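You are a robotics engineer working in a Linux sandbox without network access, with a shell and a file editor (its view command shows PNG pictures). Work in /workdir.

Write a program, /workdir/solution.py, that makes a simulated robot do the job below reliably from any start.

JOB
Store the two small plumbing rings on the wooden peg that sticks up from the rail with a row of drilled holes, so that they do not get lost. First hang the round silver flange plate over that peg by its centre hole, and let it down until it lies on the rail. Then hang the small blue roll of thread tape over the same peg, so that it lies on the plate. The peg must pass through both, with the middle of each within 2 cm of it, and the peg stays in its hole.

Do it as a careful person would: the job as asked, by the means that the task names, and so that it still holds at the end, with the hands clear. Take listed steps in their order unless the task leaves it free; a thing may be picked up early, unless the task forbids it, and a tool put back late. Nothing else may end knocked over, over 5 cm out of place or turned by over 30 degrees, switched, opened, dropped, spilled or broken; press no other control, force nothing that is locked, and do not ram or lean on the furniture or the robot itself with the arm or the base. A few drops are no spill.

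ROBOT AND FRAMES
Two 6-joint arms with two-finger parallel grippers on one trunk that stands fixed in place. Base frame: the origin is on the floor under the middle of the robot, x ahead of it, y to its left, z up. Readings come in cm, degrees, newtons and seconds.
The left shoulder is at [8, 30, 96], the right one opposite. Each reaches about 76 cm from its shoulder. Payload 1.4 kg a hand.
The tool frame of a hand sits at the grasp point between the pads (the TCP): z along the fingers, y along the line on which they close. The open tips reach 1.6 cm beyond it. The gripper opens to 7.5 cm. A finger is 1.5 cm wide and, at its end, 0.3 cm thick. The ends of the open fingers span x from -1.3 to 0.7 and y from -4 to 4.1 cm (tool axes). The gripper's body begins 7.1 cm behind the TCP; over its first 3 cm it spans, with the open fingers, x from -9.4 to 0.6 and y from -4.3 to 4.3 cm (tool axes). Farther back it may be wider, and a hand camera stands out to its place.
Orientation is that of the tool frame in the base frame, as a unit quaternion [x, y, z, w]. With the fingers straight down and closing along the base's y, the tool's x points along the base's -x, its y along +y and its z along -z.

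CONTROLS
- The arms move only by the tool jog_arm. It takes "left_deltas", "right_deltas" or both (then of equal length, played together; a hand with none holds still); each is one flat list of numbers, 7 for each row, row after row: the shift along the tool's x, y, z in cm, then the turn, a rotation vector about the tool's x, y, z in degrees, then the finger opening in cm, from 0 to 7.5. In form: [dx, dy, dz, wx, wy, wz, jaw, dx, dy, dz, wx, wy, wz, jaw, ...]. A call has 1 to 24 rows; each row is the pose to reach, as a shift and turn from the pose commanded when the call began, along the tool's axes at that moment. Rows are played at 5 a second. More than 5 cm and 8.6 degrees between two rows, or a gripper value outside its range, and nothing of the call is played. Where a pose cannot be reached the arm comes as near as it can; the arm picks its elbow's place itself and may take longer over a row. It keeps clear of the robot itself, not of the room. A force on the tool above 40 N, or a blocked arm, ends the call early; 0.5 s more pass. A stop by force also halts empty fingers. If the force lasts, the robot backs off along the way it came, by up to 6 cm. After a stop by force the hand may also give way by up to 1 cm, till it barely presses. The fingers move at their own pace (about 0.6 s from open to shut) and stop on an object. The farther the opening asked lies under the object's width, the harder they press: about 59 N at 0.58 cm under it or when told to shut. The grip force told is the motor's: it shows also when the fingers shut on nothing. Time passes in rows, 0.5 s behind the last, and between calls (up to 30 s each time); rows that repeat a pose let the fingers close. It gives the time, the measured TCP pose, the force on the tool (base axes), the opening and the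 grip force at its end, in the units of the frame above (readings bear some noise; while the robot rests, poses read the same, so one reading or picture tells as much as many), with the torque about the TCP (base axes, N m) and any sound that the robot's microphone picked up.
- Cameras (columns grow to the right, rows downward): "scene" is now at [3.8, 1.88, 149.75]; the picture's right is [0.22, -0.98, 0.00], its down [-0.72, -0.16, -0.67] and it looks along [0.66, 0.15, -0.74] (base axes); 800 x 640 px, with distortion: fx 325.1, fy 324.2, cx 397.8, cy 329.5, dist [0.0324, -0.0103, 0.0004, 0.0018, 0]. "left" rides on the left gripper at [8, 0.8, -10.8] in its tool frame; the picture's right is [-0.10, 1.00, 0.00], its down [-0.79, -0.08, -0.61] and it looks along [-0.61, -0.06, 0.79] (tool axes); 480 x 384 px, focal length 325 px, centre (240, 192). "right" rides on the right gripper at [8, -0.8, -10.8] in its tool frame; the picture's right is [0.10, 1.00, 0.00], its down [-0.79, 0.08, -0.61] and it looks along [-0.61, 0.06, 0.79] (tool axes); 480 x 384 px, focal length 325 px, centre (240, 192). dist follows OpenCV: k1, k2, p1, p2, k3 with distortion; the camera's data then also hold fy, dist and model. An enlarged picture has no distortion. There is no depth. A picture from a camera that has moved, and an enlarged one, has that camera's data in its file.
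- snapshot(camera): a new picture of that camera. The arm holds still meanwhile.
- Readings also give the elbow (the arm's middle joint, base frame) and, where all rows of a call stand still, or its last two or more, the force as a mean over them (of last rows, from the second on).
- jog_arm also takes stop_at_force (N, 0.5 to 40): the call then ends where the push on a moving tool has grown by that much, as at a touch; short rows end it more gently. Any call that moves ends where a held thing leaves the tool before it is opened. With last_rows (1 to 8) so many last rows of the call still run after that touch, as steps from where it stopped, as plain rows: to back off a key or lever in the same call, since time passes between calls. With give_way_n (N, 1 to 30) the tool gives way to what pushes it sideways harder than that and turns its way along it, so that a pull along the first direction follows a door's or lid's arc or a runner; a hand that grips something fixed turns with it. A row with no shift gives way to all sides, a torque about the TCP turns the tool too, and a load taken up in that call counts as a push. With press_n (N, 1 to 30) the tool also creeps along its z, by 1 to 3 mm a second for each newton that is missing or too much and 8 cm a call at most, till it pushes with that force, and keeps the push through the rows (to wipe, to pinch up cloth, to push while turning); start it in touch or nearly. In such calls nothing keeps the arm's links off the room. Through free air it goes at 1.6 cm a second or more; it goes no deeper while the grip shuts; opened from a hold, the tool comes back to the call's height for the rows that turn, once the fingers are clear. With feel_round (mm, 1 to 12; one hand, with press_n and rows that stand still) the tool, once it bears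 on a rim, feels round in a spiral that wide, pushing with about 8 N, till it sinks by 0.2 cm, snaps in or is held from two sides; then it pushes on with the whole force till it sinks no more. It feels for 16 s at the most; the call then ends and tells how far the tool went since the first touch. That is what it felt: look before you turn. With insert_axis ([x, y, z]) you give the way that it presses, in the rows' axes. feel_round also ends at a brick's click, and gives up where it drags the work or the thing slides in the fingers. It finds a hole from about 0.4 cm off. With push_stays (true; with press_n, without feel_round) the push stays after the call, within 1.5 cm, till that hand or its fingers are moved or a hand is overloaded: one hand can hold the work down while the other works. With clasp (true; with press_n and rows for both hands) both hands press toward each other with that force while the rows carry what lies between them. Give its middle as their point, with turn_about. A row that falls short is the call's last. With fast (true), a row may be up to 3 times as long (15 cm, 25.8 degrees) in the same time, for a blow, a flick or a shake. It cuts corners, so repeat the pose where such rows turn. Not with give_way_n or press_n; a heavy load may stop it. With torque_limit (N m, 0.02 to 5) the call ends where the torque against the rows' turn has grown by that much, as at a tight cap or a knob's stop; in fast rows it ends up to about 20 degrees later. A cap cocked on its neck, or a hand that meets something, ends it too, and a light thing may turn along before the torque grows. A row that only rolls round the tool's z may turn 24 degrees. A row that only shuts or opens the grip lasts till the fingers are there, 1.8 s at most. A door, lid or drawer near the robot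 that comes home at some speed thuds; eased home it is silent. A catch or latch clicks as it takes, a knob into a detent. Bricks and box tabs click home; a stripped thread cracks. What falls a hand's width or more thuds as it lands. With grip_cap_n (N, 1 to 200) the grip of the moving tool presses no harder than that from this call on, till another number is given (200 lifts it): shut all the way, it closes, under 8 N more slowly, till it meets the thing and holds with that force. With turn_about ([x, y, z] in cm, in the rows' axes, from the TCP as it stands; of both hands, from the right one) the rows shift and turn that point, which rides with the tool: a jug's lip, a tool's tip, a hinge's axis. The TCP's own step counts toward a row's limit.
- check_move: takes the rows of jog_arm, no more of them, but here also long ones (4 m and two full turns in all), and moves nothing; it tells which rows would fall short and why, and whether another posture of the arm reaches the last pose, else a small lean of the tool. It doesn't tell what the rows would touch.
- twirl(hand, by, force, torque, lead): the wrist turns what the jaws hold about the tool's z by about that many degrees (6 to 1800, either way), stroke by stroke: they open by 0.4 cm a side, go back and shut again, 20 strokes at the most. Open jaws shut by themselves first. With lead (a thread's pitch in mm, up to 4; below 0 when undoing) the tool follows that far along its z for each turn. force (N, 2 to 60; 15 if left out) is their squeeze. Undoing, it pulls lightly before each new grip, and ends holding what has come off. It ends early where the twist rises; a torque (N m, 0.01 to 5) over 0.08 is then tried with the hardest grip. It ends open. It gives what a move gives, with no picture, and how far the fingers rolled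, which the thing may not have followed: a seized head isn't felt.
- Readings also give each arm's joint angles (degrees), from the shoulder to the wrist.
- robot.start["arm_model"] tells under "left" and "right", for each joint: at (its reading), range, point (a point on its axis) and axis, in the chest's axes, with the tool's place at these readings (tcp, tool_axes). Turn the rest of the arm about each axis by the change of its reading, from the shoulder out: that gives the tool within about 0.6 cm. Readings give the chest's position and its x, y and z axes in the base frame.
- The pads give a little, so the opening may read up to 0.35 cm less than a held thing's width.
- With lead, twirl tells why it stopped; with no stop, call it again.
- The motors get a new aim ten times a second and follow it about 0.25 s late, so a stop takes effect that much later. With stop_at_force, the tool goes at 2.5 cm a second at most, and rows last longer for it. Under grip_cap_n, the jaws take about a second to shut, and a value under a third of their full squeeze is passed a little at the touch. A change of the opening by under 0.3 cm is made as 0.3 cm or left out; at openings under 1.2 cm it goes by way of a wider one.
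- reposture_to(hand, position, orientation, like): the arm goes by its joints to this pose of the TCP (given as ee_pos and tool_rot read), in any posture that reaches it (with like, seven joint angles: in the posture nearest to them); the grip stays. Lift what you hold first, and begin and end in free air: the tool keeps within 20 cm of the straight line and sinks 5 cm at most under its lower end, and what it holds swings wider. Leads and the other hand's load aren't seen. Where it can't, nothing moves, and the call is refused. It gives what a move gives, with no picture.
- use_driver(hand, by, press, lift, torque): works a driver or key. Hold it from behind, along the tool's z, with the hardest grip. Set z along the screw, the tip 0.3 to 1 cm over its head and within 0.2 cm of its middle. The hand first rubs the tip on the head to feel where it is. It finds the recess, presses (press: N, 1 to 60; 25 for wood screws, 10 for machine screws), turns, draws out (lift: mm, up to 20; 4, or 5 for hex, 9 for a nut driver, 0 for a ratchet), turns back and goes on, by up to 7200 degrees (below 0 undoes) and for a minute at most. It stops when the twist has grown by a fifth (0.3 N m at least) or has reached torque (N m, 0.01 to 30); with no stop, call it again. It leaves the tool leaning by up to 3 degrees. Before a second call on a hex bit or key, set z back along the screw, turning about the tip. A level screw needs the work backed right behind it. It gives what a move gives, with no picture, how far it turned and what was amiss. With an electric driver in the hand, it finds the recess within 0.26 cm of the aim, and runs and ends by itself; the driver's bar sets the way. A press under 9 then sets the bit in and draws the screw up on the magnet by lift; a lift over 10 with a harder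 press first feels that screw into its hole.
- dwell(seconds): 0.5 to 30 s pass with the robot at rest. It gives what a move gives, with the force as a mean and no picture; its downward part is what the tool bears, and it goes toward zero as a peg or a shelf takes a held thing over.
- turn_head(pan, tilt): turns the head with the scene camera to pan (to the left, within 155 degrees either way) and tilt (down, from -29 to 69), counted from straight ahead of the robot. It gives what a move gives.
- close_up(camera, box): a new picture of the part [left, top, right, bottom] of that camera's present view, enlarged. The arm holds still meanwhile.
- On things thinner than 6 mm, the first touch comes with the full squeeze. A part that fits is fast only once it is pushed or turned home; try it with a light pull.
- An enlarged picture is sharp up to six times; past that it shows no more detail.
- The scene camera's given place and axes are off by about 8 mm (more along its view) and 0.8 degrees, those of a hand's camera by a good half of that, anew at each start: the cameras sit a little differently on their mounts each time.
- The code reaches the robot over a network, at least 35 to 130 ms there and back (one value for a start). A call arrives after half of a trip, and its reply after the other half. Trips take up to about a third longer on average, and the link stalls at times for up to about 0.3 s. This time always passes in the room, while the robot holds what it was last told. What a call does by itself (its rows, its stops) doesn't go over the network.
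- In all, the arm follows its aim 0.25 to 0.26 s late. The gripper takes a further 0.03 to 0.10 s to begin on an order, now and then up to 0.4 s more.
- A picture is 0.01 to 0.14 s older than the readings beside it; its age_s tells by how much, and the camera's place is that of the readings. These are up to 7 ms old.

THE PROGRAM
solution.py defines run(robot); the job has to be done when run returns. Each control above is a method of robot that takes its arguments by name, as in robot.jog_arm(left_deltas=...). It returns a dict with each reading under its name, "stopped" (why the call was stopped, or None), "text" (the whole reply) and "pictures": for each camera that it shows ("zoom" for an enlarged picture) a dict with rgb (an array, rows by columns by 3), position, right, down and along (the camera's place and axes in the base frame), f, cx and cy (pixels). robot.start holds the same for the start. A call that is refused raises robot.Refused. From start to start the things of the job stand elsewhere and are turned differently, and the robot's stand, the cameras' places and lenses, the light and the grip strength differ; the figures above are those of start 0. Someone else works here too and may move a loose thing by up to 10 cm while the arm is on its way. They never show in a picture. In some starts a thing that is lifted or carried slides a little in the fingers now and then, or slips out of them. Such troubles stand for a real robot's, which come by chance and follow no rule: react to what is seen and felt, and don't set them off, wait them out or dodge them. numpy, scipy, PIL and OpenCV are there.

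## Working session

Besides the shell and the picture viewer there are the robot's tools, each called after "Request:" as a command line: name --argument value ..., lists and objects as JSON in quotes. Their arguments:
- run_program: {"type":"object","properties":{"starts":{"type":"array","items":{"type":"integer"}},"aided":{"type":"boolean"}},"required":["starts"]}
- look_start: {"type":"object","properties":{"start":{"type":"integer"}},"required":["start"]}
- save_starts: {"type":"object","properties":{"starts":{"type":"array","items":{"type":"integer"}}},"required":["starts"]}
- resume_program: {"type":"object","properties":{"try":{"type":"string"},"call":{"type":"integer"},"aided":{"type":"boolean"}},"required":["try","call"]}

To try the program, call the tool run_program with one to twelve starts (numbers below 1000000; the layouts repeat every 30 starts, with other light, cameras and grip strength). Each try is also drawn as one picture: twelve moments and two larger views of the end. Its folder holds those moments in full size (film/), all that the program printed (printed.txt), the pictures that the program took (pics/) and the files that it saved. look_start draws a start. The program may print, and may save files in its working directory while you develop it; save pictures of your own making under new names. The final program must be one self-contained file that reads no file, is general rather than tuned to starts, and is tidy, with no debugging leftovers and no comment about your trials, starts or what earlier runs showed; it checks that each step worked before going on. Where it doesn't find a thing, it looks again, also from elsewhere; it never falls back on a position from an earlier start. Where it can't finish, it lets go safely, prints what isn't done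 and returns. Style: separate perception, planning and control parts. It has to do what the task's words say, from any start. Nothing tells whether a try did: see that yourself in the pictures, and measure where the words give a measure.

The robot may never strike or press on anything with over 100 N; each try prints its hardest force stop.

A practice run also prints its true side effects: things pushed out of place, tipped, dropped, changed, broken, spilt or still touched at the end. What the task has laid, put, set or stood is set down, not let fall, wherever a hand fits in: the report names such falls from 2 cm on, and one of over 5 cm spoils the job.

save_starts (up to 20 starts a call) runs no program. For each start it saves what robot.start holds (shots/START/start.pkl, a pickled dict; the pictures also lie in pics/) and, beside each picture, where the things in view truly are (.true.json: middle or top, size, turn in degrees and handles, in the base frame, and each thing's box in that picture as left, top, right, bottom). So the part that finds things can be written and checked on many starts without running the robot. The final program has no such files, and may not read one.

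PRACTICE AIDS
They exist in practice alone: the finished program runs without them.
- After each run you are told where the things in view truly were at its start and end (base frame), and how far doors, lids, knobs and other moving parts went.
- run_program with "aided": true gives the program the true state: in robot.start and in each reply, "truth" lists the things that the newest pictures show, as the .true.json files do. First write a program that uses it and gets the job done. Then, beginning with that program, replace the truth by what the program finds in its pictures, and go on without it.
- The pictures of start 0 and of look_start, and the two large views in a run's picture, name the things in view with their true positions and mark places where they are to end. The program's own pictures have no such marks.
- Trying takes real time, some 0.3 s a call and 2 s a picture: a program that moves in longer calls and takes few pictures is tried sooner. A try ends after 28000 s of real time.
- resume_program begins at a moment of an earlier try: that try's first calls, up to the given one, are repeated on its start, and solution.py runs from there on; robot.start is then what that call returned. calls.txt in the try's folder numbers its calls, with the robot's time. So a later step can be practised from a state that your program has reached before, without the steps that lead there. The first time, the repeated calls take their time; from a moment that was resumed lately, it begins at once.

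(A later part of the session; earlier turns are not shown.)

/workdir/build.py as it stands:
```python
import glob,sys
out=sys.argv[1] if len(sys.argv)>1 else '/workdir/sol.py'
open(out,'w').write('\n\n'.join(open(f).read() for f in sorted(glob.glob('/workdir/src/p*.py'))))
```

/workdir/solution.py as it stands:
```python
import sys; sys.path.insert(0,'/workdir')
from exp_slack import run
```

```bash
cd /workdir && grep -h "VAR\|SETB" runs/052*/dbg.txt | sort -s -k2,2 | cut -c1-170
```

```text
VAR A hd -10 lag 1.7 1.4 | tip -0.10 0.07 -0.01 pl -0.1 | tip -0.43 -0.64 0.06 pl -0.1 | tip 0.20 -0.81 3.93 pl -0.1 | [55.   0.4]
VAR A hd -10 lag 1.8 1.6 | tip -0.12 0.04 -0.03 pl 0.0 | tip -0.54 -1.04 0.08 pl 0.0 | tip -0.16 -1.04 3.74 pl 0.0 | [55.5  0.8]
VAR A hd -11 lag 1.5 1.4 | tip -0.20 0.03 -0.04 pl -0.2 | tip -0.41 -1.03 0.09 pl -0.2 | tip 0.26 -1.24 4.28 pl -0.2 | [50.7 -7.9]
VAR A hd -21 lag 1.4 1.3 | tip -0.33 0.09 -0.07 pl -0.3 | tip -0.67 -0.97 0.04 pl -0.3 | tip 0.10 -1.11 3.95 pl -0.3 | [51.  -6.5]
VAR A hd -20 lag 1.6 1.4 | tip -0.31 0.09 -0.04 pl -0.2 | tip -0.10 0.08 0.09 pl -0.2 | tip -0.43 0.37 2.61 pl -0.2 | [55.4 -0.9]
VAR A hd -10 lag 0.7 -0.2 | tip -0.03 0.05 -0.03 pl 0.0 | tip -0.44 -0.85 0.06 pl 0.0 | tip -0.72 -0.66 2.25 pl 0.0 | [54.4 -0.3]
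VAR A hd -20 lag 0.6 -0.2 | tip -0.05 0.04 -0.03 pl 0.0 | tip -0.18 -1.27 0.09 pl 0.0 | tip -0.27 -1.24 1.40 pl 0.0 | [56.2  0.6]
VAR B hd -10 lag 1.7 1.7 | tip 0.83 -0.04 -0.11 pl -0.3 | tip 1.19 -0.01 3.03 pl -0.3 | [56.9  0.2]
VAR B hd -0 lag 1.6 1.3 | tip 0.54 -0.17 -0.05 pl -0.3 | tip 1.09 0.03 3.01 pl -0.3 | [54.4  0.9]
VAR B hd -31 lag 1.3 1.0 | tip 0.84 -0.00 -0.09 pl -0.3 | tip 1.01 0.08 2.63 pl -0.3 | [49.7 -6.9]
VAR B hd -11 lag 1.7 1.2 | tip 0.63 -0.28 -0.09 pl -0.4 | tip 1.35 -0.20 3.95 pl -0.4 | [50.1 -6.2]
VAR B hd -10 lag 0.3 0.1 | tip -0.11 0.37 -0.13 pl 0.0 | tip 0.01 0.45 1.35 pl 0.0 | [54.6 -0.5]
VAR B hd -10 lag 0.7 -0.3 | tip -0.02 0.33 -0.16 pl -0.4 | tip 0.46 0.25 2.36 pl -0.4 | [55.1  0.3]
VAR C hd -10 lag 1.5 1.2 | tip 0.12 0.12 -0.10 pl -0.3 | tip 0.13 0.21 -0.00 pl -0.3 | tip 1.03 -0.12 3.98 pl -0.3 | [54.5  0.5]
VAR C hd -10 lag 1.7 1.5 | tip -0.05 0.25 -0.15 pl -0.4 | tip -0.04 0.17 -0.01 pl -0.4 | tip 0.93 -0.04 3.94 pl -0.4 | [55.2  0.9]
VAR C hd -31 lag 1.8 1.5 | tip -0.12 0.20 -0.16 pl -0.3 | tip 0.27 0.45 -0.05 pl -0.3 | tip 1.14 0.18 3.98 pl -0.3 | [49.1 -6.4]
VAR C hd -31 lag 1.8 1.5 | tip -0.27 0.04 -0.19 pl -0.4 | tip 0.26 0.36 -0.11 pl -0.4 | tip 1.01 0.28 3.80 pl -0.4 | [49.6 -6. ]
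VAR C hd -10 lag 1.5 1.6 | tip 0.28 0.04 -0.14 pl -0.4 | tip 0.30 0.19 0.05 pl -0.4 | tip 0.97 -0.06 4.00 pl -0.4 | [55.8 -1.1]
VAR C hd -10 lag 0.3 -0.1 | tip -0.21 0.30 -0.08 pl 0.0 | tip 0.03 0.25 0.15 pl 0.0 | tip -0.06 0.41 2.44 pl 0.0 | [54.6 -0.5]
VAR C hd -0 lag 0.9 -0.2 | tip -0.15 0.38 -0.12 pl -0.4 | tip -0.03 0.29 0.08 pl -0.4 | tip 0.20 0.38 2.34 pl -0.4 | [54.5  0.7]
VAR D hd -20 lag 1.7 1.3 | tip 1.18 -0.02 1.43 pl -0.3 | tip 0.73 0.08 2.41 pl -0.3 | [55.5  0.1]
VAR D hd -30 lag 1.6 1.3 | tip 1.10 -0.05 1.57 pl -0.3 | tip 1.04 -0.09 3.94 pl -0.3 | [55.8  0.6]
VAR D hd -21 lag 1.4 1.4 | tip 1.06 -0.06 1.18 pl -0.2 | tip 1.18 -0.09 4.17 pl -0.2 | [51.4 -8.1]
VAR D hd -31 lag 1.0 0.6 | tip 0.99 -0.04 1.15 pl -0.1 | tip 1.11 -0.08 3.84 pl -0.1 | [51.5 -6.8]
VAR D hd -31 lag 1.1 0.7 | tip 1.11 -0.02 1.31 pl -0.1 | tip 1.09 -0.06 3.88 pl -0.1 | [51.8 -6.3]
VAR D hd -10 lag 0.5 -0.1 | tip -0.12 0.33 0.02 pl -0.2 | tip -0.11 0.44 2.19 pl -0.2 | [54.8 -0.5]
VAR D hd -20 lag 0.0 -1.0 | tip 0.28 0.14 -0.07 pl -0.1 | tip 0.11 0.19 2.11 pl -0.1 | [55.5  0.1]
VAR E hd -10 lag 1.7 1.8 | tip 1.81 -0.49 -0.12 pl -0.3 | tip 1.67 0.09 2.18 pl -0.3 | [55.9 -0.2]
VAR E hd -1 lag 1.5 1.4 | tip 1.82 -0.54 -0.06 pl -0.2 | tip 1.87 0.01 3.19 pl -0.2 | [56.3  0.4]
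VAR E hd -10 lag 1.8 1.8 | tip 1.81 -0.37 -0.11 pl -0.3 | tip 1.61 0.10 2.70 pl -0.3 | [56.8  0.6]
VAR E hd -31 lag 1.5 1.4 | tip 1.92 0.04 -0.10 pl -0.4 | tip 1.79 0.10 3.39 pl -0.4 | [50.3 -7.4]
VAR E hd -11 lag 1.6 1.6 | tip 1.61 -0.47 -0.14 pl -0.3 | tip 1.92 -0.03 3.99 pl -0.3 | [50.4 -6.3]
VAR E hd -10 lag -0.2 -1.1 | tip 0.88 0.35 0.01 pl -0.2 | tip 1.03 0.44 2.34 pl -0.2 | [55.  -0.6]
VAR E hd -0 lag -0.1 -1.3 | tip 1.29 0.28 0.07 pl -0.2 | tip 1.28 0.31 2.26 pl -0.2 | [54.  -0.2]
SETBACK the fingers do not get to the flange plate [61.8, -0.1, 90.5] [61.7, 17.0, 90.7]
SETBACK the fingers do not get to the flange plate [57.2, -10.5, 90.5] [57.4, 7.4, 90.7]
```

```bash
cd /workdir && ls && wc -l src/*.py && python build.py /workdir/solution.py && cmp solution.py good_v1.py && echo same
```

```text
__pycache__
build.py
cache
dbg.txt
dev.py
devfit.py
devjob.py
devrun.py
e1.py
e2.py
e3.py
e4.py
e5.py
ed.py
exp_carry.py
exp_edge.py
exp_grip.py
exp_lift.py
exp_slack.py
full_dev.py
good_v1.py
lib.py
list.py
m1.py
mont.py
pics
probe.py
rep.sh
replay.py
rows.pkl
rows39.npy
runs
sheet.py
shots
sol.py
solution.py
src
src_ctx6
src_pedestal
start0
stub.py
t1.py
t10.py
t11.py
t12.py
t13.py
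t14.py
t15.py
t16.py
t17.py
t18.py
t19.py
t2.py
t20.py
t21.py
t22.py
t23.py
t24.py
t25.py
t26.py
t27.py
t28.py
t29.py
t3.py
t30.py
t31.py
t4.py
t40.py
t41.py
t42.py
t43.py
t44.py
t45.py
t46.py
t47.py
t48.py
t49.py
t5.py
t50.py
t6.py
t7.py
t8.py
t9.py
u1.py
   13 src/p0_head.py
   69 src/p1_geometry.py
  124 src/p2_shapes.py
  207 src/p3_fit.py
  176 src/p4_find.py
  263 src/p5_plan.py
  164 src/p6_arm.py
  461 src/p7_job.py
 1477 total
same
```

```bash
cd /workdir && cat src/p0_head.py src/p1*.py
```

```text
"""Hang the flange plate and then the roll of thread tape on the peg of the drilled rail.

Perception fits edge models of the rail, the rings and the fingers to the pictures. Planning picks hand
poses that are within reach and clear of the other things. Control steers by the hand's camera, checks each
step, and after a setback lets go safely and looks anew. Lengths are in cm, angles in degrees.
"""

import copy

import cv2
import numpy as np
from scipy.spatial.transform import Rotation
from scipy.stats import qmc
# --------------------------------------------------------------------------
# Geometry
# --------------------------------------------------------------------------

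UP = np.array([0.0, 0.0, 1.0])


def unit(vectors):
    return vectors / np.maximum(np.linalg.norm(vectors, axis=-1, keepdims=True), 1e-9)


def turn(rotation_vector):
    """Rotation matrix of a rotation vector given in degrees."""
    return Rotation.from_rotvec(rotation_vector, degrees=True).as_matrix()


def turn_vector(matrix):
    return Rotation.from_matrix(matrix).as_rotvec(degrees=True)


def turn_onto(source, target):
    """The smallest rotation that takes one unit vector onto another."""
    axis = np.cross(source, target)
    return turn(unit(axis) * np.degrees(np.arctan2(np.linalg.norm(axis), source @ target)))


class Pose:
    """A frame: its origin, and its axes as the columns of a matrix."""

    def __init__(self, origin, axes=None):
        self.origin = np.array(origin, float)
        self.axes = np.eye(3) if axes is None else np.array(axes, float)

    def __matmul__(self, other):
        return Pose(self.place(other.origin), self.axes @ other.axes)

    def place(self, points):
        return np.asarray(points) @ self.axes.T + self.origin

    def local(self, points):
        return (np.asarray(points) - self.origin) @ self.axes

    def inverse(self):
        return Pose(self.local(np.zeros(3)), self.axes.T)

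    def shifted(self, shift):
        return Pose(self.origin + shift, self.axes)

    def moved(self, step):
        """The frame after a shift (cm) and a turn about its origin (degrees)."""
        return Pose(self.origin + step[:3], turn(step[3:]) @ self.axes)

    def step_to(self, other):
        return np.r_[other.origin - self.origin, turn_vector(other.axes @ self.axes.T)]

    @property
    def lean(self):
        """Angle between the frame's z axis and the vertical."""
        return np.degrees(np.arccos(np.clip(self.axes[2, 2], -1, 1)))


def subdivide(start, poses, shift, angle):
    """A way from `start` through poses, in steps of at most that many cm and degrees."""
    way = []
    for last, pose in zip([start, *poses], poses):
        step = last.step_to(pose)
        count = int(np.ceil(max(np.linalg.norm(step[:3]) / shift, np.linalg.norm(step[3:]) / angle, 1)))
        way += [last.moved(step * (k + 1) / count) for k in range(count)]
    return way
```

```bash
cd /workdir && cat src/p2*.py src/p3*.py
```

```text
# --------------------------------------------------------------------------
# Perception: shapes, each of which tells the edges that it shows to an eye
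# --------------------------------------------------------------------------

def line_edge(start, end, spacing):
    start, end = np.array(start, float), np.array(end, float)
    count = max(2, round(np.linalg.norm(end - start) / spacing))
    shares = (np.arange(count)[:, None] + 0.5) / count
    return start + shares * (end - start), np.tile(unit(end - start), (count, 1))


def circle_edge(centre, radius, count):
    angles = np.arange(count) * 2 * np.pi / count
    outward = np.column_stack([np.cos(angles), np.sin(angles), np.zeros(count)])
    return np.asarray(centre) + radius * outward, np.cross(UP, outward)


class Turned:
    """A convex body of revolution, given by (radius, height, sharp) corners from the bottom up."""

    def __init__(self, corners, spacing):
        self.corners = np.array([corner[:2] for corner in corners], float)
        self.sharp = [corner[2] for corner in corners]
        self.spacing = spacing
        self.radius, self.height = self.corners.max(axis=0)
        self.normals = unit(np.diff(self.corners, axis=0)[:, ::-1] * [1, -1])

    def edges(self, eye):
        return self._circles(eye) + self._flanks(eye)

    def _circles(self, eye):
        found = []
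        for index, (radius, height) in enumerate(self.corners):
            count = max(20, round(2 * np.pi * radius / self.spacing))
            points, tangents = circle_edge(height * UP, radius, count)
            sight = unit(eye - points)
            sight = np.column_stack([np.sum(sight * np.cross(tangents, UP), axis=1), sight[:, 2]])
            facing = sight @ self.normals[max(index - 1, 0):index + 1].T > 0
            shown = facing.any(axis=1) & (self.sharp[index] | ~facing.all(axis=1))
            found.append((points, tangents, shown))
        return found

    def _flanks(self, eye):
        found = []
        for low, high, normal in zip(self.corners, self.corners[1:], self.normals):
            if normal[0] < 0.05:
                continue
            cosine = (normal @ low - normal[1] * eye[2]) / (normal[0] * np.hypot(*eye[:2]) + 1e-9)
            for side in (-1, 1):
                angle = np.arctan2(eye[1], eye[0]) + side * np.arccos(np.clip(cosine, -1, 1))
                ends = [(r * np.cos(angle), r * np.sin(angle), z) for r, z in (low, high)]
                points, tangents = line_edge(*ends, self.spacing / 2)
                found.append((points, tangents, np.full(len(points), abs(cosine) < 1)))
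        return found

    def corner_points(self):
        return np.vstack([circle_edge(z * UP, r, 16)[0] for r, z in self.corners])


class Dish(Turned):
    """The same as a thin shell that is open upward, so that its sharp circles show all round."""

    def edges(self, eye):
        return [(points, tangents, np.full(len(points), sharp))
                for (points, tangents, _), sharp in zip(self._circles(eye), self.sharp)]


class Rail:
    """The drilled rail, about the middle of its top, with its length along y."""

    HALF_WIDTH, HALF_LENGTH, HEIGHT = 2.52, 10.98, 3.33
    HOLES, HOLE_RADIUS = (-7.5, -2.5, 2.5, 7.5), 0.52

    def __init__(self, peg_hole=None):
        self.peg_hole = peg_hole
        self.low = np.array([-self.HALF_WIDTH, -self.HALF_LENGTH, -self.HEIGHT])
        self.high = np.array([self.HALF_WIDTH, self.HALF_LENGTH, 0.0])

    @property
    def peg_foot(self):
        return np.array([0.0, self.peg_hole, 0.0])

    def edges(self, eye):
        found = []
        for axis in range(3):
            others = [k for k in range(3) if k != axis]
            for sides in ((0, 0), (0, 1), (1, 0), (1, 1)):
                start, end, shown = self.low.copy(), self.high.copy(), False
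                for k, side in zip(others, sides):
                    start[k] = end[k] = (self.low, self.high)[side][k]
                    shown |= eye[k] > self.high[k] if side else eye[k] < self.low[k]
                points, tangents = line_edge(start, end, 0.4 if axis == 1 else 0.25)
                found.append((points, tangents, np.full(len(points), shown)))
        for hole in self.HOLES:
            points, tangents = circle_edge([0, hole, 0], self.HOLE_RADIUS, 24)
            found.append((points, tangents, np.full(len(points), hole != self.peg_hole)))
        if self.peg_hole is not None:
            found += [(points + self.peg_foot, *rest) for points, *rest in PEG.edges(eye - self.peg_foot)]
        return found

    def corner_points(self):
        return np.array(np.meshgrid(*zip(self.low, self.high))).reshape(3, -1).T


class Fingers:
    """The outline that the two fingers show to the hand's camera, in the tool's frame."""

    OUTLINE = np.array([(0.59, 2.06, -4.32), (0.60, 0.73, -1.17), (0.65, 0.22, 1.48), (0.50, 0.01, 1.60),
                        (-0.51, 0.00, 1.58), (-1.78, 0.00, 0.19), (-4.48, 0.17, -2.87)])

    def __init__(self, opening):
        self.outlines = [(self.OUTLINE + [0, opening / 2, 0]) * [1, side, 1] for side in (-1, 1)]

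    def edges(self, eye):
        lines = [line_edge(a, b, 0.15) for outline in self.outlines for a, b in zip(outline, outline[1:])]
        return [(points, tangents, np.ones(len(points), bool)) for points, tangents in lines]


FLANGE = Turned([(0.86, 0, True), (3.05, 0, True), (2.865, 0.51, True), (2.04, 0.735, False),
                 (1.19, 0.855, False), (0.86, 0.83, True)], 0.2)
UPTURNED_FLANGE = Dish([(1.19, 0, False), (2.865, 0.345, True), (3.05, 0.855, True), (0.86, 0.855, True)], 0.2)
TAPE = Turned([(1.08, 0, True), (1.23, 0, True), (2.69, 0, True), (2.69, 1.5, True),
               (1.23, 1.5, True), (1.08, 1.5, True)], 0.2)
PEG = Turned([(0.48, 0, True), (0.48, 2.7, True), (0.395, 2.82, True), (0, 2.82, False)], 0.2)
# --------------------------------------------------------------------------
# Perception: finding a shape in a picture by its edges
# --------------------------------------------------------------------------

class View:
    """An undistorted picture and the pose of its camera (x right, y down, z ahead)."""

    WEAK_EDGE = 0.02

    def __init__(self, picture, camera):
        self.rgb, self.camera = picture["rgb"], camera
        self.focal = picture["f"]
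        self.centre = np.array([picture["cx"], picture["cy"]], float) - 0.5
        self.size = np.array(self.rgb.shape[1::-1])
        self.free = np.ones(self.rgb.shape[:2], np.uint8)
        self.gradient = self._gradient(self.rgb.astype(np.float32), 1.0)
        self.log_grey = np.log(cv2.GaussianBlur(self.rgb.astype(np.float32).mean(axis=2), (0, 0), 0.8) + 15)

    @staticmethod
    def _gradient(image, blur):
        image = cv2.GaussianBlur(image, (0, 0), blur)
        level = cv2.GaussianBlur(image.mean(axis=2), (0, 0), 3 * blur)[..., None] + 40
        return [cv2.Sobel(image, cv2.CV_32F, *order, scale=1 / 8) / level for order in ((1, 0), (0, 1))]

    def project(self, points):
        local = self.camera.local(points)
        return self.centre + self.focal * local[..., :2] / np.maximum(local[..., 2:], 0.1)

    def ray(self, pixels):
        """Directions through pixels, scaled to a depth of one."""
        flat = (np.asarray(pixels) - self.centre) / self.focal
        return np.concatenate([flat, np.ones_like(flat[..., :1])], axis=-1) @ self.camera.axes.T

    def depth(self, points):
        return self.camera.local(points)[..., 2]

    def from_above(self, middle, half_size, pixels_per_cm):
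        """The picture as the same camera would take it looking straight down, round a point."""
        camera = Pose(self.camera.origin, [[0, -1, 0], [-1, 0, 0], [0, 0, -1]])
        offset, size = camera.local(middle), (2 * pixels_per_cm * np.array(half_size[::-1])).astype(int)
        cx, cy = size / 2 - pixels_per_cm * offset[:2]
        picture = {"rgb": np.zeros((size[1], size[0], 3), np.uint8), "f": pixels_per_cm * offset[2], "cx": cx, "cy": cy}
        cells = np.dstack(np.meshgrid(np.arange(size[0]), np.arange(size[1])))
        source = self.project(camera.origin + 100 * View(picture, camera).ray(cells)).astype(np.float32)
        picture["rgb"] = cv2.remap(self.rgb, source, None, cv2.INTER_LINEAR, borderMode=cv2.BORDER_REPLICATE)
        view = View(picture, camera)
        view.free = cv2.remap(self.free, source, None, cv2.INTER_NEAREST)
        return view

    def colours(self, points):
        columns, rows = np.clip(self.project(points), 0, self.size - 1).round().astype(int).T
        return self.rgb[rows, columns].astype(float)

    def brightness(self, pixels):
        """The logarithm of the picture's brightness, between its pixels too."""
        return cv2.remap(self.log_grey, pixels.astype(np.float32), None, cv2.INTER_LINEAR)

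    def without(self, *things, margin=3):
        """The view less those parts that things hide, each of which is given by its corner points."""
        view = copy.copy(self)
        view.free = self.free.copy()
        for points in things:
            hull = cv2.convexHull(np.clip(self.project(points), -5000, 5000).round().astype(np.int32))
            cv2.fillConvexPoly(view.free, hull, 0)
            cv2.polylines(view.free, [hull], True, 0, 2 * margin)
        return view

    def steepness(self, pose):
        """The sine of the angle under which the camera looks down on a frame's x-y plane."""
        return unit(pose.local(self.camera.origin))[2]

    def shows(self, pixels):
        inside = np.all((pixels >= 2) & (pixels <= self.size - 3), axis=-1)
        cells = np.clip(pixels, 0, self.size - 1).round().astype(int)
        return inside & (self.free[cells[..., 1], cells[..., 0]] > 0)

    def trace(self, shape, pose):
        """The shape's edge points, with their pixels and their normals in the picture."""
        parts = shape.edges(pose.local(self.camera.origin))
        points, tangents, shown = (np.concatenate(column) for column in zip(*parts))
        points, tangents = pose.place(points[shown]), tangents[shown] @ pose.axes.T
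        pixels = self.project(points)
        normals = unit(self.project(points + 0.01 * tangents) - pixels)[:, ::-1] * [1, -1]
        return points, pixels, normals

    def edges_across(self, pixels, normals, reach):
        """Offsets and strengths (0 to 1) of the edges that lie across each normal."""
        steps = np.arange(-reach - 1, reach + 2, dtype=float)
        grid = (pixels[:, None] + steps[:, None] * normals[:, None]).astype(np.float32)
        gx, gy = (cv2.remap(g, grid, None, cv2.INTER_LINEAR) for g in self.gradient)
        nx, ny = normals[:, 0, None, None], normals[:, 1, None, None]
        across = np.linalg.norm(gx * nx + gy * ny, axis=2)
        along = np.linalg.norm(gy * nx - gx * ny, axis=2)[:, 1:-1]
        before, here, after = across[:, :-2], across[:, 1:-1], across[:, 2:]
        peak = (here >= before) & (here > after)
        offsets = steps[1:-1] + peak * 0.5 * (after - before) / np.maximum(2 * here - before - after, 1e-9)
        strength = np.maximum(here - along, 0) ** 2 * peak
        return offsets, strength / (strength + self.WEAK_EDGE ** 2)

    def direction_field(self, shrink):
        """A small picture of the edges, as doubled-angle vectors of saturated length."""
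        small = cv2.resize(self.rgb.astype(np.float32), None, fx=1 / shrink, fy=1 / shrink,
                           interpolation=cv2.INTER_AREA)
        gx, gy = self._gradient(small, 0.7)
        field = np.dstack([np.sum(gx * gx - gy * gy, axis=2), np.sum(2 * gx * gy, axis=2)])
        field /= np.linalg.norm(field, axis=2, keepdims=True) + (3 * self.WEAK_EDGE) ** 2
        field *= cv2.resize(self.free, field.shape[1::-1], interpolation=cv2.INTER_NEAREST)[..., None]
        return cv2.GaussianBlur(field, (0, 0), 0.7)


class Fit:
    """A pose of a shape, and the share of its edges that the pictures bear out."""

    def __init__(self, pose, support, points):
        self.pose, self.support, self.points = pose, support, points

    @property
    def is_sound(self):
        return self.support > 0.5 and self.points > 50

    def merit(self):
        return self.support * self.points / (self.points + 40)


def refine(shape, view, pose, expected, spread, blurs=(3, 2, 1.5, 1, 1)):
    """Pull a pose onto the picture's edges; `spread` is how far it may lie from `expected`."""
    stiffness = np.diag(1.0 / np.asarray(spread, float) ** 2)
    for blur in blurs:
        points, pixels, normals = view.trace(shape, pose)
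        seen = view.shows(pixels) & (view.depth(points) > 3)
        if seen.sum() < 12:
            return Fit(pose, 0.0, 0)
        points, pixels, normals = points[seen], pixels[seen], normals[seen]
        pull = np.column_stack([normals * view.focal, -np.sum(normals * (pixels - view.centre), axis=1)])
        pull = (pull / view.depth(points)[:, None]) @ view.camera.axes.T
        slopes = np.hstack([pull, np.radians(np.cross(points - pose.origin, pull))])
        offsets, strengths = view.edges_across(pixels, normals, int(3 * blur) + 1)
        step, away = np.zeros(6), expected.step_to(pose)
        for _ in range(5):
            match = strengths * np.exp(-0.5 * ((offsets - (slopes @ step)[:, None]) / blur) ** 2)
            mass = match.sum(axis=1)
            target = np.sum(match * offsets, axis=1) / (mass + 1e-9)
            weighted = slopes.T * (mass / (mass + 0.3) / (2 * blur) ** 2)
            step = np.linalg.solve(weighted @ slopes + stiffness, weighted @ target - stiffness @ away)
        pose = pose.moved(step)
    return Fit(pose, match.max(axis=1).mean(), len(points))


def sweep(shape, view, guesses, reach, shrink):
    """Slide each guess across the picture by up to `reach` cm; give the placings, best first."""
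    field = view.direction_field(shrink)
    placings = []
    for guess in guesses:
        _, pixels, normals = view.trace(shape, guess)
        depth, anchor = view.depth(guess.origin), view.project(guess.origin)
        span = int(np.ceil(reach * view.focal / depth / shrink))
        cells = ((pixels + 0.5) / shrink - 0.5).round().astype(int)
        useful = np.all((cells > -span) & (cells < view.size / shrink + span), axis=1)
        if useful.sum() < 12:
            continue
        cells, normals = cells[useful], normals[useful]
        doubled = np.column_stack([normals[:, 0] ** 2 - normals[:, 1] ** 2, 2 * normals.prod(axis=1)])
        low, high = cells.min(axis=0), cells.max(axis=0) + 1
        stencil = np.zeros((*(high - low)[::-1], 2), np.float32)
        rarity = 1.3 - doubled @ doubled.mean(axis=0)
        stencil[cells[:, 1] - low[1], cells[:, 0] - low[0]] = doubled * rarity[:, None]
        window = cv2.warpAffine(field, np.float32([[1, 0, span - low[0]], [0, 1, span - low[1]]]),
                                tuple(int(n) for n in high - low + 2 * span), flags=cv2.INTER_NEAREST)
        scores = cv2.matchTemplate(window, stencil, cv2.TM_CCORR) / np.linalg.norm(stencil, axis=2).sum()
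        for _ in range(2):
            _, score, _, best = cv2.minMaxLoc(scores)
            cv2.circle(scores, best, 4, -1, -1)
            pixel = anchor + (np.array(best) - span) * shrink
            placings.append((score, Pose(view.camera.origin + depth * view.ray(pixel), guess.axes)))
    return [pose for _, pose in sorted(placings, key=lambda placing: -placing[0])]


def distinct(view, poses, apart, count):
    """The first poses of a list, but no more than three on the same spot of the picture."""
    chosen, pixels = [], []
    for pose in poses:
        pixel = view.project(pose.origin)
        if sum(np.linalg.norm(other - pixel) < apart for other in pixels) < 3:
            chosen.append(pose)
            pixels.append(pixel)
            if len(chosen) == count:
                break
    return chosen


def locate(shape, view, expected, spread, is_good, grain=0.14, guesses=100, finalists=10):
    """The pose of the best good fit within about twice `spread` (3 shifts, 3 turns) of the expected; or None."""
    spread = np.asarray(spread, float)
    sight = unit(expected.origin - view.camera.origin)
    samples = 4 * qmc.Halton(4, scramble=False).random(guesses + 1)[1:] - 2
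    poses = [expected.moved(np.r_[sight * np.linalg.norm(sight * spread[:3]) * sample[0], sample[1:] * spread[3:]])
             for sample in samples]
    shrink = max(1, round(grain * view.focal / max(view.depth(expected.origin), 5)))
    starts = distinct(view, sweep(shape, view, poses, 2.2 * spread[:3].max(), shrink), 3 * shrink, finalists)
    blurs = np.geomspace(max(shrink, 2), 1, 7)

    def best_of(fits):
        return max(fits, key=lambda fit: (is_good(fit), fit.merit()))

    best = best_of([refine(shape, view, start, expected, spread, blurs) for start in [expected] + starts])
    best = best_of([best] + [refine(shape, view, best.pose, expected, spread, blurs[skip:]) for skip in (0, 3)])
    return best.pose if is_good(best) else None
```

```bash
cd /workdir && cat src/p4*.py src/p5*.py
```

```text
# --------------------------------------------------------------------------
# Perception: the things of the job
# --------------------------------------------------------------------------

GRAZING = 0.2  # under this steepness a view tells little of how the plate leans


def blue_share(view, points, ratio):
    red, _, blue = view.colours(points).T
    return np.mean(blue > ratio * red + 2)


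def looks_blue(view, pose):
    points = np.vstack([circle_edge(z * UP, 0.7 * TAPE.radius, 24)[0] for z in (0, TAPE.height)])
    return blue_share(view, pose.place(points), 1.2) > 0.55


def looks_silver(view, pose):
    """Not blue, and not seen edge-on, where any straight line would pass for the plate."""
    points = circle_edge(0.8 * FLANGE.height * UP, 0.7 * FLANGE.radius, 48)[0]
    return view.steepness(pose) > GRAZING and blue_share(view, pose.place(points), 1.4) < 0.5


class Ring:
    """One of the two rings. `seat` is its due height over the rail; `shape` is that of its sides which is up."""

    def __init__(self, name, sides, looks_right, seat):
        self.name, self.sides, self.looks_right, self.seat = name, sides, looks_right, seat
        self.shape = sides[0]
        self.width = 2 * self.shape.radius
        self.opening = min(self.width + 1.5, 7.5)

    def hull(self, pose):
        return pose.place(self.shape.corner_points())

    def is_shown(self, view, fit):
        return fit.is_sound and self.looks_right(view, fit.pose)


PLATE = Ring("flange plate", (FLANGE, UPTURNED_FLANGE), looks_silver, seat=0.0)
ROLL = Ring("roll of tape", (TAPE,), looks_blue, seat=FLANGE.height)
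RINGS = (PLATE, ROLL)

WORK_AREA = (np.array([62.0, 8.0, 90.0]), (20, 36))
SHADE_LINE = np.array([0.84, 0.0, -0.15])  # where the bench's rounded top turns dark, counted from its front edge


def camera_pose(picture):
    axes = np.column_stack([picture["right"], picture["down"], picture["along"]])
    return Pose(picture["position"], Rotation.from_matrix(axes).as_matrix())


def find_fingers(view, opening):
    """Where the tool's frame lies in a view whose camera pose is given in that frame; or None."""
    return locate(Fingers(opening), view, Pose(np.zeros(3)), [0.7, 0.7, 0.8, 0.4, 0.4, 0.4],
                  lambda fit: fit.support > 0.75, grain=0.12, guesses=40, finalists=6)


def find_ring(view, ring, expected, shift, lean):
    """A ring's pose within some cm and degrees of the expected one, or None."""
    return locate(ring.shape, view, expected, [shift] * 3 + [lean, lean, 0.1], lambda fit: ring.is_shown(view, fit),
                  guesses=100, finalists=12)


def track_ring(view, ring, expected, shift, lean):
    """The same for a ring that was seen there a moment ago, so that its edges alone decide."""
    return locate(ring.shape, view, expected, [shift] * 3 + [lean, lean, 0.1], lambda fit: fit.is_sound,
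                  guesses=25 if lean < 3 else 100, finalists=5 if lean < 3 else 12)


def find_rail(view, rail, expected, shift, lean):
    """The rail's pose within some cm and degrees of the expected one, or None."""
    wide = shift > 0.7
    return locate(rail, view, expected, [shift] * 3 + [lean, lean, 2 * lean],
                  lambda fit: fit.support > 0.55 and fit.points > 100,
                  grain=0.16, guesses=150 if wide else 25, finalists=15 if wide else 4)


def find_edge(view, point, distances, half_length):
    """The bench's front edge, at one of these distances from a point on the bench; or None.

    It is found as the line where the lit top ends, and is given as a frame with x pointing inward.
    """
    along, lines = np.linspace(-half_length, half_length, 61)[:, None], []
    for heading in np.arange(-8, 8.1, 0.5):
        axes = turn(heading * UP)
        points = point + axes @ SHADE_LINE - distances[:, None, None] * axes[:, 0] + along * axes[:, 1]
        pixels = view.project(points)
        normals = unit(view.project(points + 0.1 * axes[:, 1]) - pixels)[..., ::-1] * [1, -1]
        normals *= np.sign(np.sum(normals * (view.project(points + 0.1 * axes[:, 0]) - pixels), -1, keepdims=True))
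        contrast = view.brightness(pixels + 1.5 * normals) - view.brightness(pixels - 1.5 * normals)
        seen = view.shows(pixels) & (view.depth(points) > 3)
        scores = np.sum(np.tanh(contrast / 0.3) * seen, axis=1) / (seen.sum(axis=1) + 8)
        lines.append((scores.max(), Pose(point - distances[scores.argmax()] * axes[:, 0], axes)))
    score, edge = max(lines, key=lambda line: line[0])
    return edge if score > 0.2 else None


def open_holes(view, pose):
    """Those of the rail's holes that look dark."""
    def brightness(hole, radius):
        return view.colours(pose.place(circle_edge([0, hole, 0], radius, 12)[0])).mean()
    return [hole for hole in Rail.HOLES if brightness(hole, 0.2) < 0.72 * brightness(hole, 1.3)]


def search_bench(shape, view, middle, half_size, orientations, tile, lean):
    """Fits of a shape anywhere round `middle` at about that height, best first."""
    above = view.from_above(middle, half_size, 10)
    xs, ys = (np.linspace(-half, half, 2 * int(np.ceil(2 * half / tile)) + 1)[1::2] for half in half_size)
    guesses = [Pose(middle + [x, y, 0], axes) for x in xs for y in ys for axes in orientations]
    starts = distinct(above, sweep(shape, above, guesses, tile / 2 + 1, 2), 10, 576 // tile)
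    fits = [refine(shape, view, start, start, [3, 3, 2, lean, lean, 4]) for start in starts]
    return sorted(fits, key=Fit.merit, reverse=True)


def search_ring(view, ring, bench_height, closer=None):
    """The shape and the pose of a ring anywhere on the bench or the rail, lying or leaning; or None.

    `closer` gives an enlarged view round a point, in which a find is checked.
    """
    middle, half_size = WORK_AREA
    leaning = [turn(heading * UP) @ turn([lean, 0, 0]) for heading in range(0, 360, 45) for lean in (18, 36)]
    for height, orientations, lean in ((0, [np.eye(3)], 1.5), (Rail.HEIGHT, [np.eye(3)], 1.5), (1.5, leaning, 8)):
        plane = np.r_[middle[:2], bench_height + height]
        finds = [fit for side in ring.sides
                 for fit in search_bench(side, view, plane, half_size, orientations, 12, lean)]
        for rough in sorted((fit for fit in finds if ring.is_shown(view, fit)), key=Fit.merit, reverse=True)[:3]:
            close = closer(rough.pose.origin, 15) if closer else view
            fits = {side: refine(side, close, rough.pose, rough.pose, [2, 2, 2, 5, 5, 0.1], (4, 3, 2, 1.5, 1, 1))
                    for side in ring.sides}
            side, fit = max(fits.items(), key=lambda item: item[1].merit())
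            if ring.is_shown(close, fit) and fit.points > 120 and (closer or fit.support > 0.62):
                return side, fit.pose
    return None


def search_rail(view, closer, known=None):
    """The rail with its peg, and its pose; or None. `known` is such a pair, for when rings hide the peg."""
    middle, half_size = WORK_AREA
    headings = [turn(angle * UP) for angle in range(-90, 90, 3)]
    fits = search_bench(Rail(), view, middle + Rail.HEIGHT * UP, half_size, headings, 24, 1.5)
    fits = [fit for fit in fits if fit.support > 0.45 and len(open_holes(view, fit.pose)) >= 2]
    for fit in fits[:2]:
        close = closer(fit.pose.origin, 17)
        pose = refine(Rail(), close, fit.pose, fit.pose, [1, 1, 1, 1, 1, 1]).pose
        if known:
            return Rail(known[0].peg_hole * np.sign(known[1].axes[:, 1] @ pose.axes[:, 1])), pose
        pegs = [refine(PEG, close, foot, foot, [0.05] * 3 + [1] * 3, (2, 1.5, 1.5))
                for foot in (pose @ Pose([0, hole, 0]) for hole in Rail.HOLES)]
        best = int(np.argmax([peg.support for peg in pegs]))
        if pegs[best].support > 0.4:
            return Rail(Rail.HOLES[best]), pose
    return None


class Head:
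    """The scene camera."""

    def __init__(self, robot):
        self.robot = robot
        self.picture = robot.start["pictures"]["scene"]

    def face(self, point, pan_offset):
        sight = point - self.picture["position"]
        self.robot.turn_head(pan=float(np.degrees(np.arctan2(sight[1], sight[0])) + pan_offset),
                             tilt=float(np.degrees(np.arctan2(-sight[2], np.hypot(*sight[:2])))))
        self.picture = self.robot.snapshot(camera="scene")["pictures"]["scene"]

    def look(self, point, half_width):
        """An enlarged picture of `half_width` cm to either side of a point."""
        whole = View(self.picture, camera_pose(self.picture))
        half = np.minimum(whole.focal * half_width / whole.depth(point) * np.array([1, 0.8]), whole.size / 2)
        middle = np.clip(whole.project(point), half, whole.size - half)
        box = [float(n) for n in np.r_[middle - half, middle + half]]
        picture = self.robot.close_up(camera="scene", box=box)["pictures"]["zoom"]
        return View(picture, camera_pose(picture))
# --------------------------------------------------------------------------
# Planning
# --------------------------------------------------------------------------

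TIP = np.array([0.5, 0.0, 1.6])
WIDE_OPEN = 7.5

# The plate's rim tapers upward, so fingers cannot hold it while it lies on a flat top. It is raked to the
# bench's edge until it juts out, where the fingers reach below the rim and pinch it. Where the left hand
# cannot rake it from its place, it is first towed by its hole.
INSET = 0.88         # of the plate's middle from the edge, with which it still lies firm
MAX_INSET = 1.12     # farther in, the fingers would squeeze the plate away
SAFE_INSET = 3.2     # farther out, towing would tip the plate
SLIDE_TILT = 36      # of the tool, which lets the hand's camera see the plate well
RAKE_OPENING = 3.0
RAKE_BEYOND = 3.7    # how far beyond the plate's middle the fingertips come down
RAKE_TOUCH = 3.0     # and how far beyond it they are as they touch it
PINCH_TILT = 43      # of the tool, which sets the front edges of the fingers upright
FINGER_FRONT = 0.65  # how far these edges then stand ahead of the fingertips
PINCH_DEPTH = 1.5    # of the fingertips below the plate, so that these edges and not the corners meet it
FIRM_DEPTH = 2.1     # the same for a plate that has slipped before
GRASP_HEIGHT = 0.45  # of the fingertips over the underside of a ring that is taken where it lies


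def heading_of(vector):
    return np.degrees(np.arctan2(vector[1], vector[0]))


def flat(vector):
    return vector * [1, 1, 0]


def ahead(axes):
    """The level direction in which a tilted tool points."""
    return unit(flat(axes[:, 2]))


def upright(pose):
    return Pose(pose.origin, turn_onto(pose.axes[:, 2], UP) @ pose.axes)


def tool_axes(heading, tilt, normal=UP):
    """Fingers tilted from straight down toward a heading, closing within the plane of that normal."""
    along = turn(heading * UP) @ turn([0, -tilt, 0]) @ -UP
    across = unit(np.cross(normal, along))
    return np.column_stack([np.cross(across, along), across, along])


def tips_at(point, axes):
    """The tool's pose that puts the middle between the fingertips at a point."""
    return Pose(point - axes @ TIP, axes)


def holding_at(point, axes, held):
    """The tool's pose that puts the middle of a held ring's underside at a point."""
    return Pose(point - axes @ held.origin, axes)


def pointing_at(hand, point, tilt):
    """The pose with the fingertips at a point, and the hand in line with its shoulder."""
    return tips_at(point, tool_axes(heading_of(point - hand.kinematics.shoulder), tilt))


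def least_tilt(hand, point):
    """The least tilt of the tool with which the fingertips reach a point with ease."""
    return next((tilt for tilt in range(30, 62, 2) if hand.reaches(pointing_at(hand, point, tilt), 38)), 62)


def hand_points(opening):
    """Points on the outside of the fingers, the gripper's body and the camera, in the tool's frame."""
    levels = [-7.1, -4.3, -2.9, -1.2, 0.2, 1.6]
    points = []
    for z in np.linspace(-7.1, 1.6, 14):
        far = np.interp(z, levels, [-9.4, -5.5, -4.5, -3.0, -1.8, -0.5])
        thickness = np.interp(z, levels, [2.5, 2.05, 1.45, 0.75, 0.45, 0.25])
        points += [(x, side * (opening / 2 + y), z)
                   for x in np.linspace(0.55, far, 4) for y in (0, thickness) for side in (-1, 1)]
    camera = np.array(np.meshgrid(*[(-1.5, 0, 1.5)] * 3)).reshape(3, -1).T - [0, 0, 1]
    return np.vstack([points, camera @ turn([0, -37.5, 0]).T + [8, 0, -10.8]])


class Layout:
    """Where the things are, as the hands see them."""

    def __init__(self, rail, rail_pose, edge):
        self.rail, self.rail_pose, self.edge = rail, rail_pose, edge
        self.rings = {}

    @property
    def peg(self):
        return self.rail_pose.place(self.rail.peg_foot)

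    @property
    def bench_height(self):
        return self.peg[2] - Rail.HEIGHT

    @property
    def inward(self):
        return self.edge.axes[:, 0]

    def inset(self, point):
        """How far in from the bench's front edge a point lies."""
        return self.edge.local(point)[0]

    def note(self, ring, found):
        """Enter the shape and the pose of a ring that was found from afar, where a small lean cannot be told."""
        if found:
            ring.shape, pose = found
            self.rings[ring] = pose if pose.lean > 10 else Pose(pose.origin)

    def shift(self, shift):
        """Move all of it, as when a hand sees one of its things a little off."""
        self.rail_pose, self.edge = self.rail_pose.shifted(shift), self.edge.shifted(shift)
        self.rings = {ring: pose.shifted(shift) for ring, pose in self.rings.items()}

    def seat(self, ring):
        return Pose(self.peg + ring.seat * UP)

    def lies_on_bench(self, ring):
        return self.rings[ring].lean < 10 and self.rings[ring].origin[2] < self.bench_height + 1.0

    def is_seated(self, ring, pose):
        offset = pose.origin - self.seat(ring).origin
        return np.hypot(*offset[:2]) < 1.0 and abs(offset[2]) < (0.4 if ring is ROLL else 1.0) and pose.lean < 10

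    def clearance(self, points, ignored):
        """The distances from points to the nearest of the rail, the peg and the rings but one."""
        def to_cylinder(shape, pose):
            local = pose.local(points)
            return np.maximum(np.linalg.norm(flat(local), axis=-1) - shape.radius, local[..., 2] - shape.height)
        local = self.rail_pose.local(points)
        gaps = [np.maximum(self.rail.low - local, local - self.rail.high).max(axis=-1),
                to_cylinder(PEG, Pose(self.peg))]
        gaps += [to_cylinder(ring.shape, pose) for ring, pose in self.rings.items() if ring is not ignored]
        return np.min(gaps, axis=0)

    def pinch_pose(self, point, gap, height):
        """The tool's pose before a point, with the fingers' front edges a gap short of the bench's edge."""
        back = self.inset(point) + FINGER_FRONT + gap
        return tips_at(point - back * self.inward + height * UP, tool_axes(heading_of(self.inward), PINCH_TILT))


def plan_approach(hand, layout, ring):
    """The tool's axes for going into the plate's hole or round a ring, clear of the rest; or None."""
    lying = layout.rings[ring]
    point = lying.place(GRASP_HEIGHT * UP)
    radial = heading_of(point - hand.kinematics.shoulder)
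    if ring.shape is FLANGE:
        points, wanted = hand_points(0), SLIDE_TILT
    else:
        points, wanted = hand_points(ring.opening), least_tilt(hand, layout.peg + (PEG.height + 1.5) * UP)
    options = []
    for offset in range(-45, 46, 5):
        for tilt in range(32, 51, 2):
            pose = tips_at(point, tool_axes(radial + offset, tilt, lying.axes[:, 2]))
            gap = layout.clearance(pose.place(points), ring).min()
            if gap > -0.2:
                cost = abs(offset) / 10 + abs(tilt - wanted) / 3 + 8 * abs(pose.axes[2, 1])
                cost += 4 * max(1.3 - gap, 0) + 10 * max(0.3 - gap, 0)
                options.append((cost, pose))
    for _, pose in sorted(options, key=lambda option: option[0]):
        if hand.reaches(pose, 40) and hand.reaches(pose.shifted(2 * UP), 33):
            return pose.axes
    return None


def crowding(layout, starts, ends):
    """How far, on average, other things come into the room that the plate needs on straight ways."""
    points = np.linspace(*np.broadcast_arrays(starts, ends), 20)
    points[..., 2] = layout.bench_height
    return np.maximum(FLANGE.radius + 1.0 - layout.clearance(points, PLATE), 0).mean(axis=0)


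def plan_rake(hand, layout, middle, margin=0):
    """The tool's axes with which a hand rakes the plate from there to where it can pinch it; or None.

    `margin` is how many degrees of the elbow's bend are to be kept in reserve.
    """
    square, points = heading_of(layout.inward), hand_points(RAKE_OPENING)
    radial = heading_of(middle - hand.kinematics.shoulder)
    for tilt in range(SLIDE_TILT, 45, 4):
        for offset in (0, 10, 20, 30):
            axes = tool_axes(square + np.sign(radial - square) * offset, tilt)
            pose = tips_at(middle + RAKE_BEYOND * ahead(axes), axes)
            slot = middle - (layout.inset(middle) - INSET) / (ahead(axes) @ layout.inward) * ahead(axes)
            if (crowding(layout, middle, slot) < 0.3 - margin / 25
                    and layout.clearance(pose.place(points), PLATE).min() > 0.6 + margin / 10
                    and hand.reaches(pose.shifted(UP), 38 + margin)
                    and hand.reaches(layout.pinch_pose(slot, -4.5, 3), 30 + margin)):
                return axes
    return None


def plan_tow(hand, raker, layout):
    """The points through which a hand tows the plate to where `raker` can go on with it; or None."""
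    def cost(starts, ends):
        return np.linalg.norm(ends - starts, axis=-1) * (1 + 6 * crowding(layout, starts, ends))

    start, inward, along = layout.rings[PLATE].origin, layout.inward, layout.edge.axes[:, 1]
    inset = layout.inset(start)
    detours = np.array([start + depth * inward + side * along for side in np.arange(-9, 9.1, 1.5)
                        for depth in np.arange(-9, 4.6, 1.5) if depth == side == 0 or inset + depth > SAFE_INSET])
    first_legs = cost(start, detours) + 1.0 * np.any(detours != start, axis=1)
    options = []
    for side in range(-20, 21):
        goal = start + side * along + (SAFE_INSET - inset) * inward
        costs = first_legs + cost(detours, goal)
        options.append((costs.min(), [point for point in (detours[costs.argmin()], goal) if np.any(point != start)]))
    for _, way in sorted(options, key=lambda option: option[0]):
        if (all(hand.reaches(pointing_at(hand, point, 46)) for point in way)
                and plan_rake(raker, layout, way[-1] + 0.7 * inward, margin=5) is not None):
            return way
    return None


def plan_retreat(hand, layout, held, lift):
    """How far the pinched plate, once lifted, can go straight in from the edge."""
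    points = np.vstack([hand_points(PLATE.width), PLATE.hull(held)])
    for way in range(4, 8):
        farther = hand.pose.shifted(lift * UP + (way + 1) * layout.inward)
        if layout.clearance(farther.place(points), PLATE).min() < 1 or not hand.reaches(farther, 27):
            return way
    return 8


def plan_holding(hand, held, point):
    """The tool's axes that bring a held ring to a point as level as the arm's reach allows; or None."""
    level = turn_onto((hand.pose @ held).axes[:, 2], UP) @ hand.pose.axes
    level = turn((heading_of(point - hand.kinematics.shoulder) - heading_of(level[:, 2])) * UP) @ level
    tilt = np.degrees(np.arccos(-level[2, 2]))
    for pitch in np.arange(min(54 - tilt, 0), 19, 2):
        axes = turn(pitch * np.cross(ahead(level), UP)) @ level
        if pitch > -16 and abs(level[2, 1]) < 0.2 and hand.reaches(holding_at(point, axes, held), 38):
            return axes
    return None


def plan_spot(hands, layout, ring, point):
    """A free spot on the bench, close to a point, at which these hands can work on a ring; or None."""
    def is_good(spot):
        poses = [pointing_at(hand, spot + GRASP_HEIGHT * UP, 46) for hand in hands]
        points = np.vstack([ring.hull(Pose(spot))] + [pose.place(hand_points(WIDE_OPEN)) for pose in poses])
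        return (layout.inset(spot) > SAFE_INSET + 1 and layout.clearance(points, ring).min() > 1.3
                and all(hand.reaches(pose.shifted(2 * UP), 40) for hand, pose in zip(hands, poses)))

    below = np.r_[point[:2], layout.bench_height]
    shifts = sorted(([x, y, 0] for x in range(-16, 17) for y in range(-20, 21)), key=np.linalg.norm)
    return next((below + shift for shift in shifts if is_good(below + shift)), None)


def plan_carry(hand, layout, goal, ring=None, held=None):
    """Poses from where the hand is to a goal: up first, but no higher than the things on the way need."""
    start, points = hand.pose, hand_points(hand.reading("opening"))
    if ring:
        points = np.vstack([points, ring.hull(held)])
    for lift in np.arange(1.5, 12, 0.5):
        raised = start.shifted(lift * UP)
        over = goal.shifted(max(raised.origin[2] - goal.origin[2], 0) * UP)
        way = [raised.moved(raised.step_to(over) * share) for share in np.linspace(0, 1, 25)]
        gaps = [layout.clearance(pose.place(points), ring).min() for pose in way]
        if min(gaps) > min(2.0, gaps[-1] - 0.1) and raised.place(TIP)[2] > layout.bench_height + 2.5:
            break
    return raised, over, goal
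```

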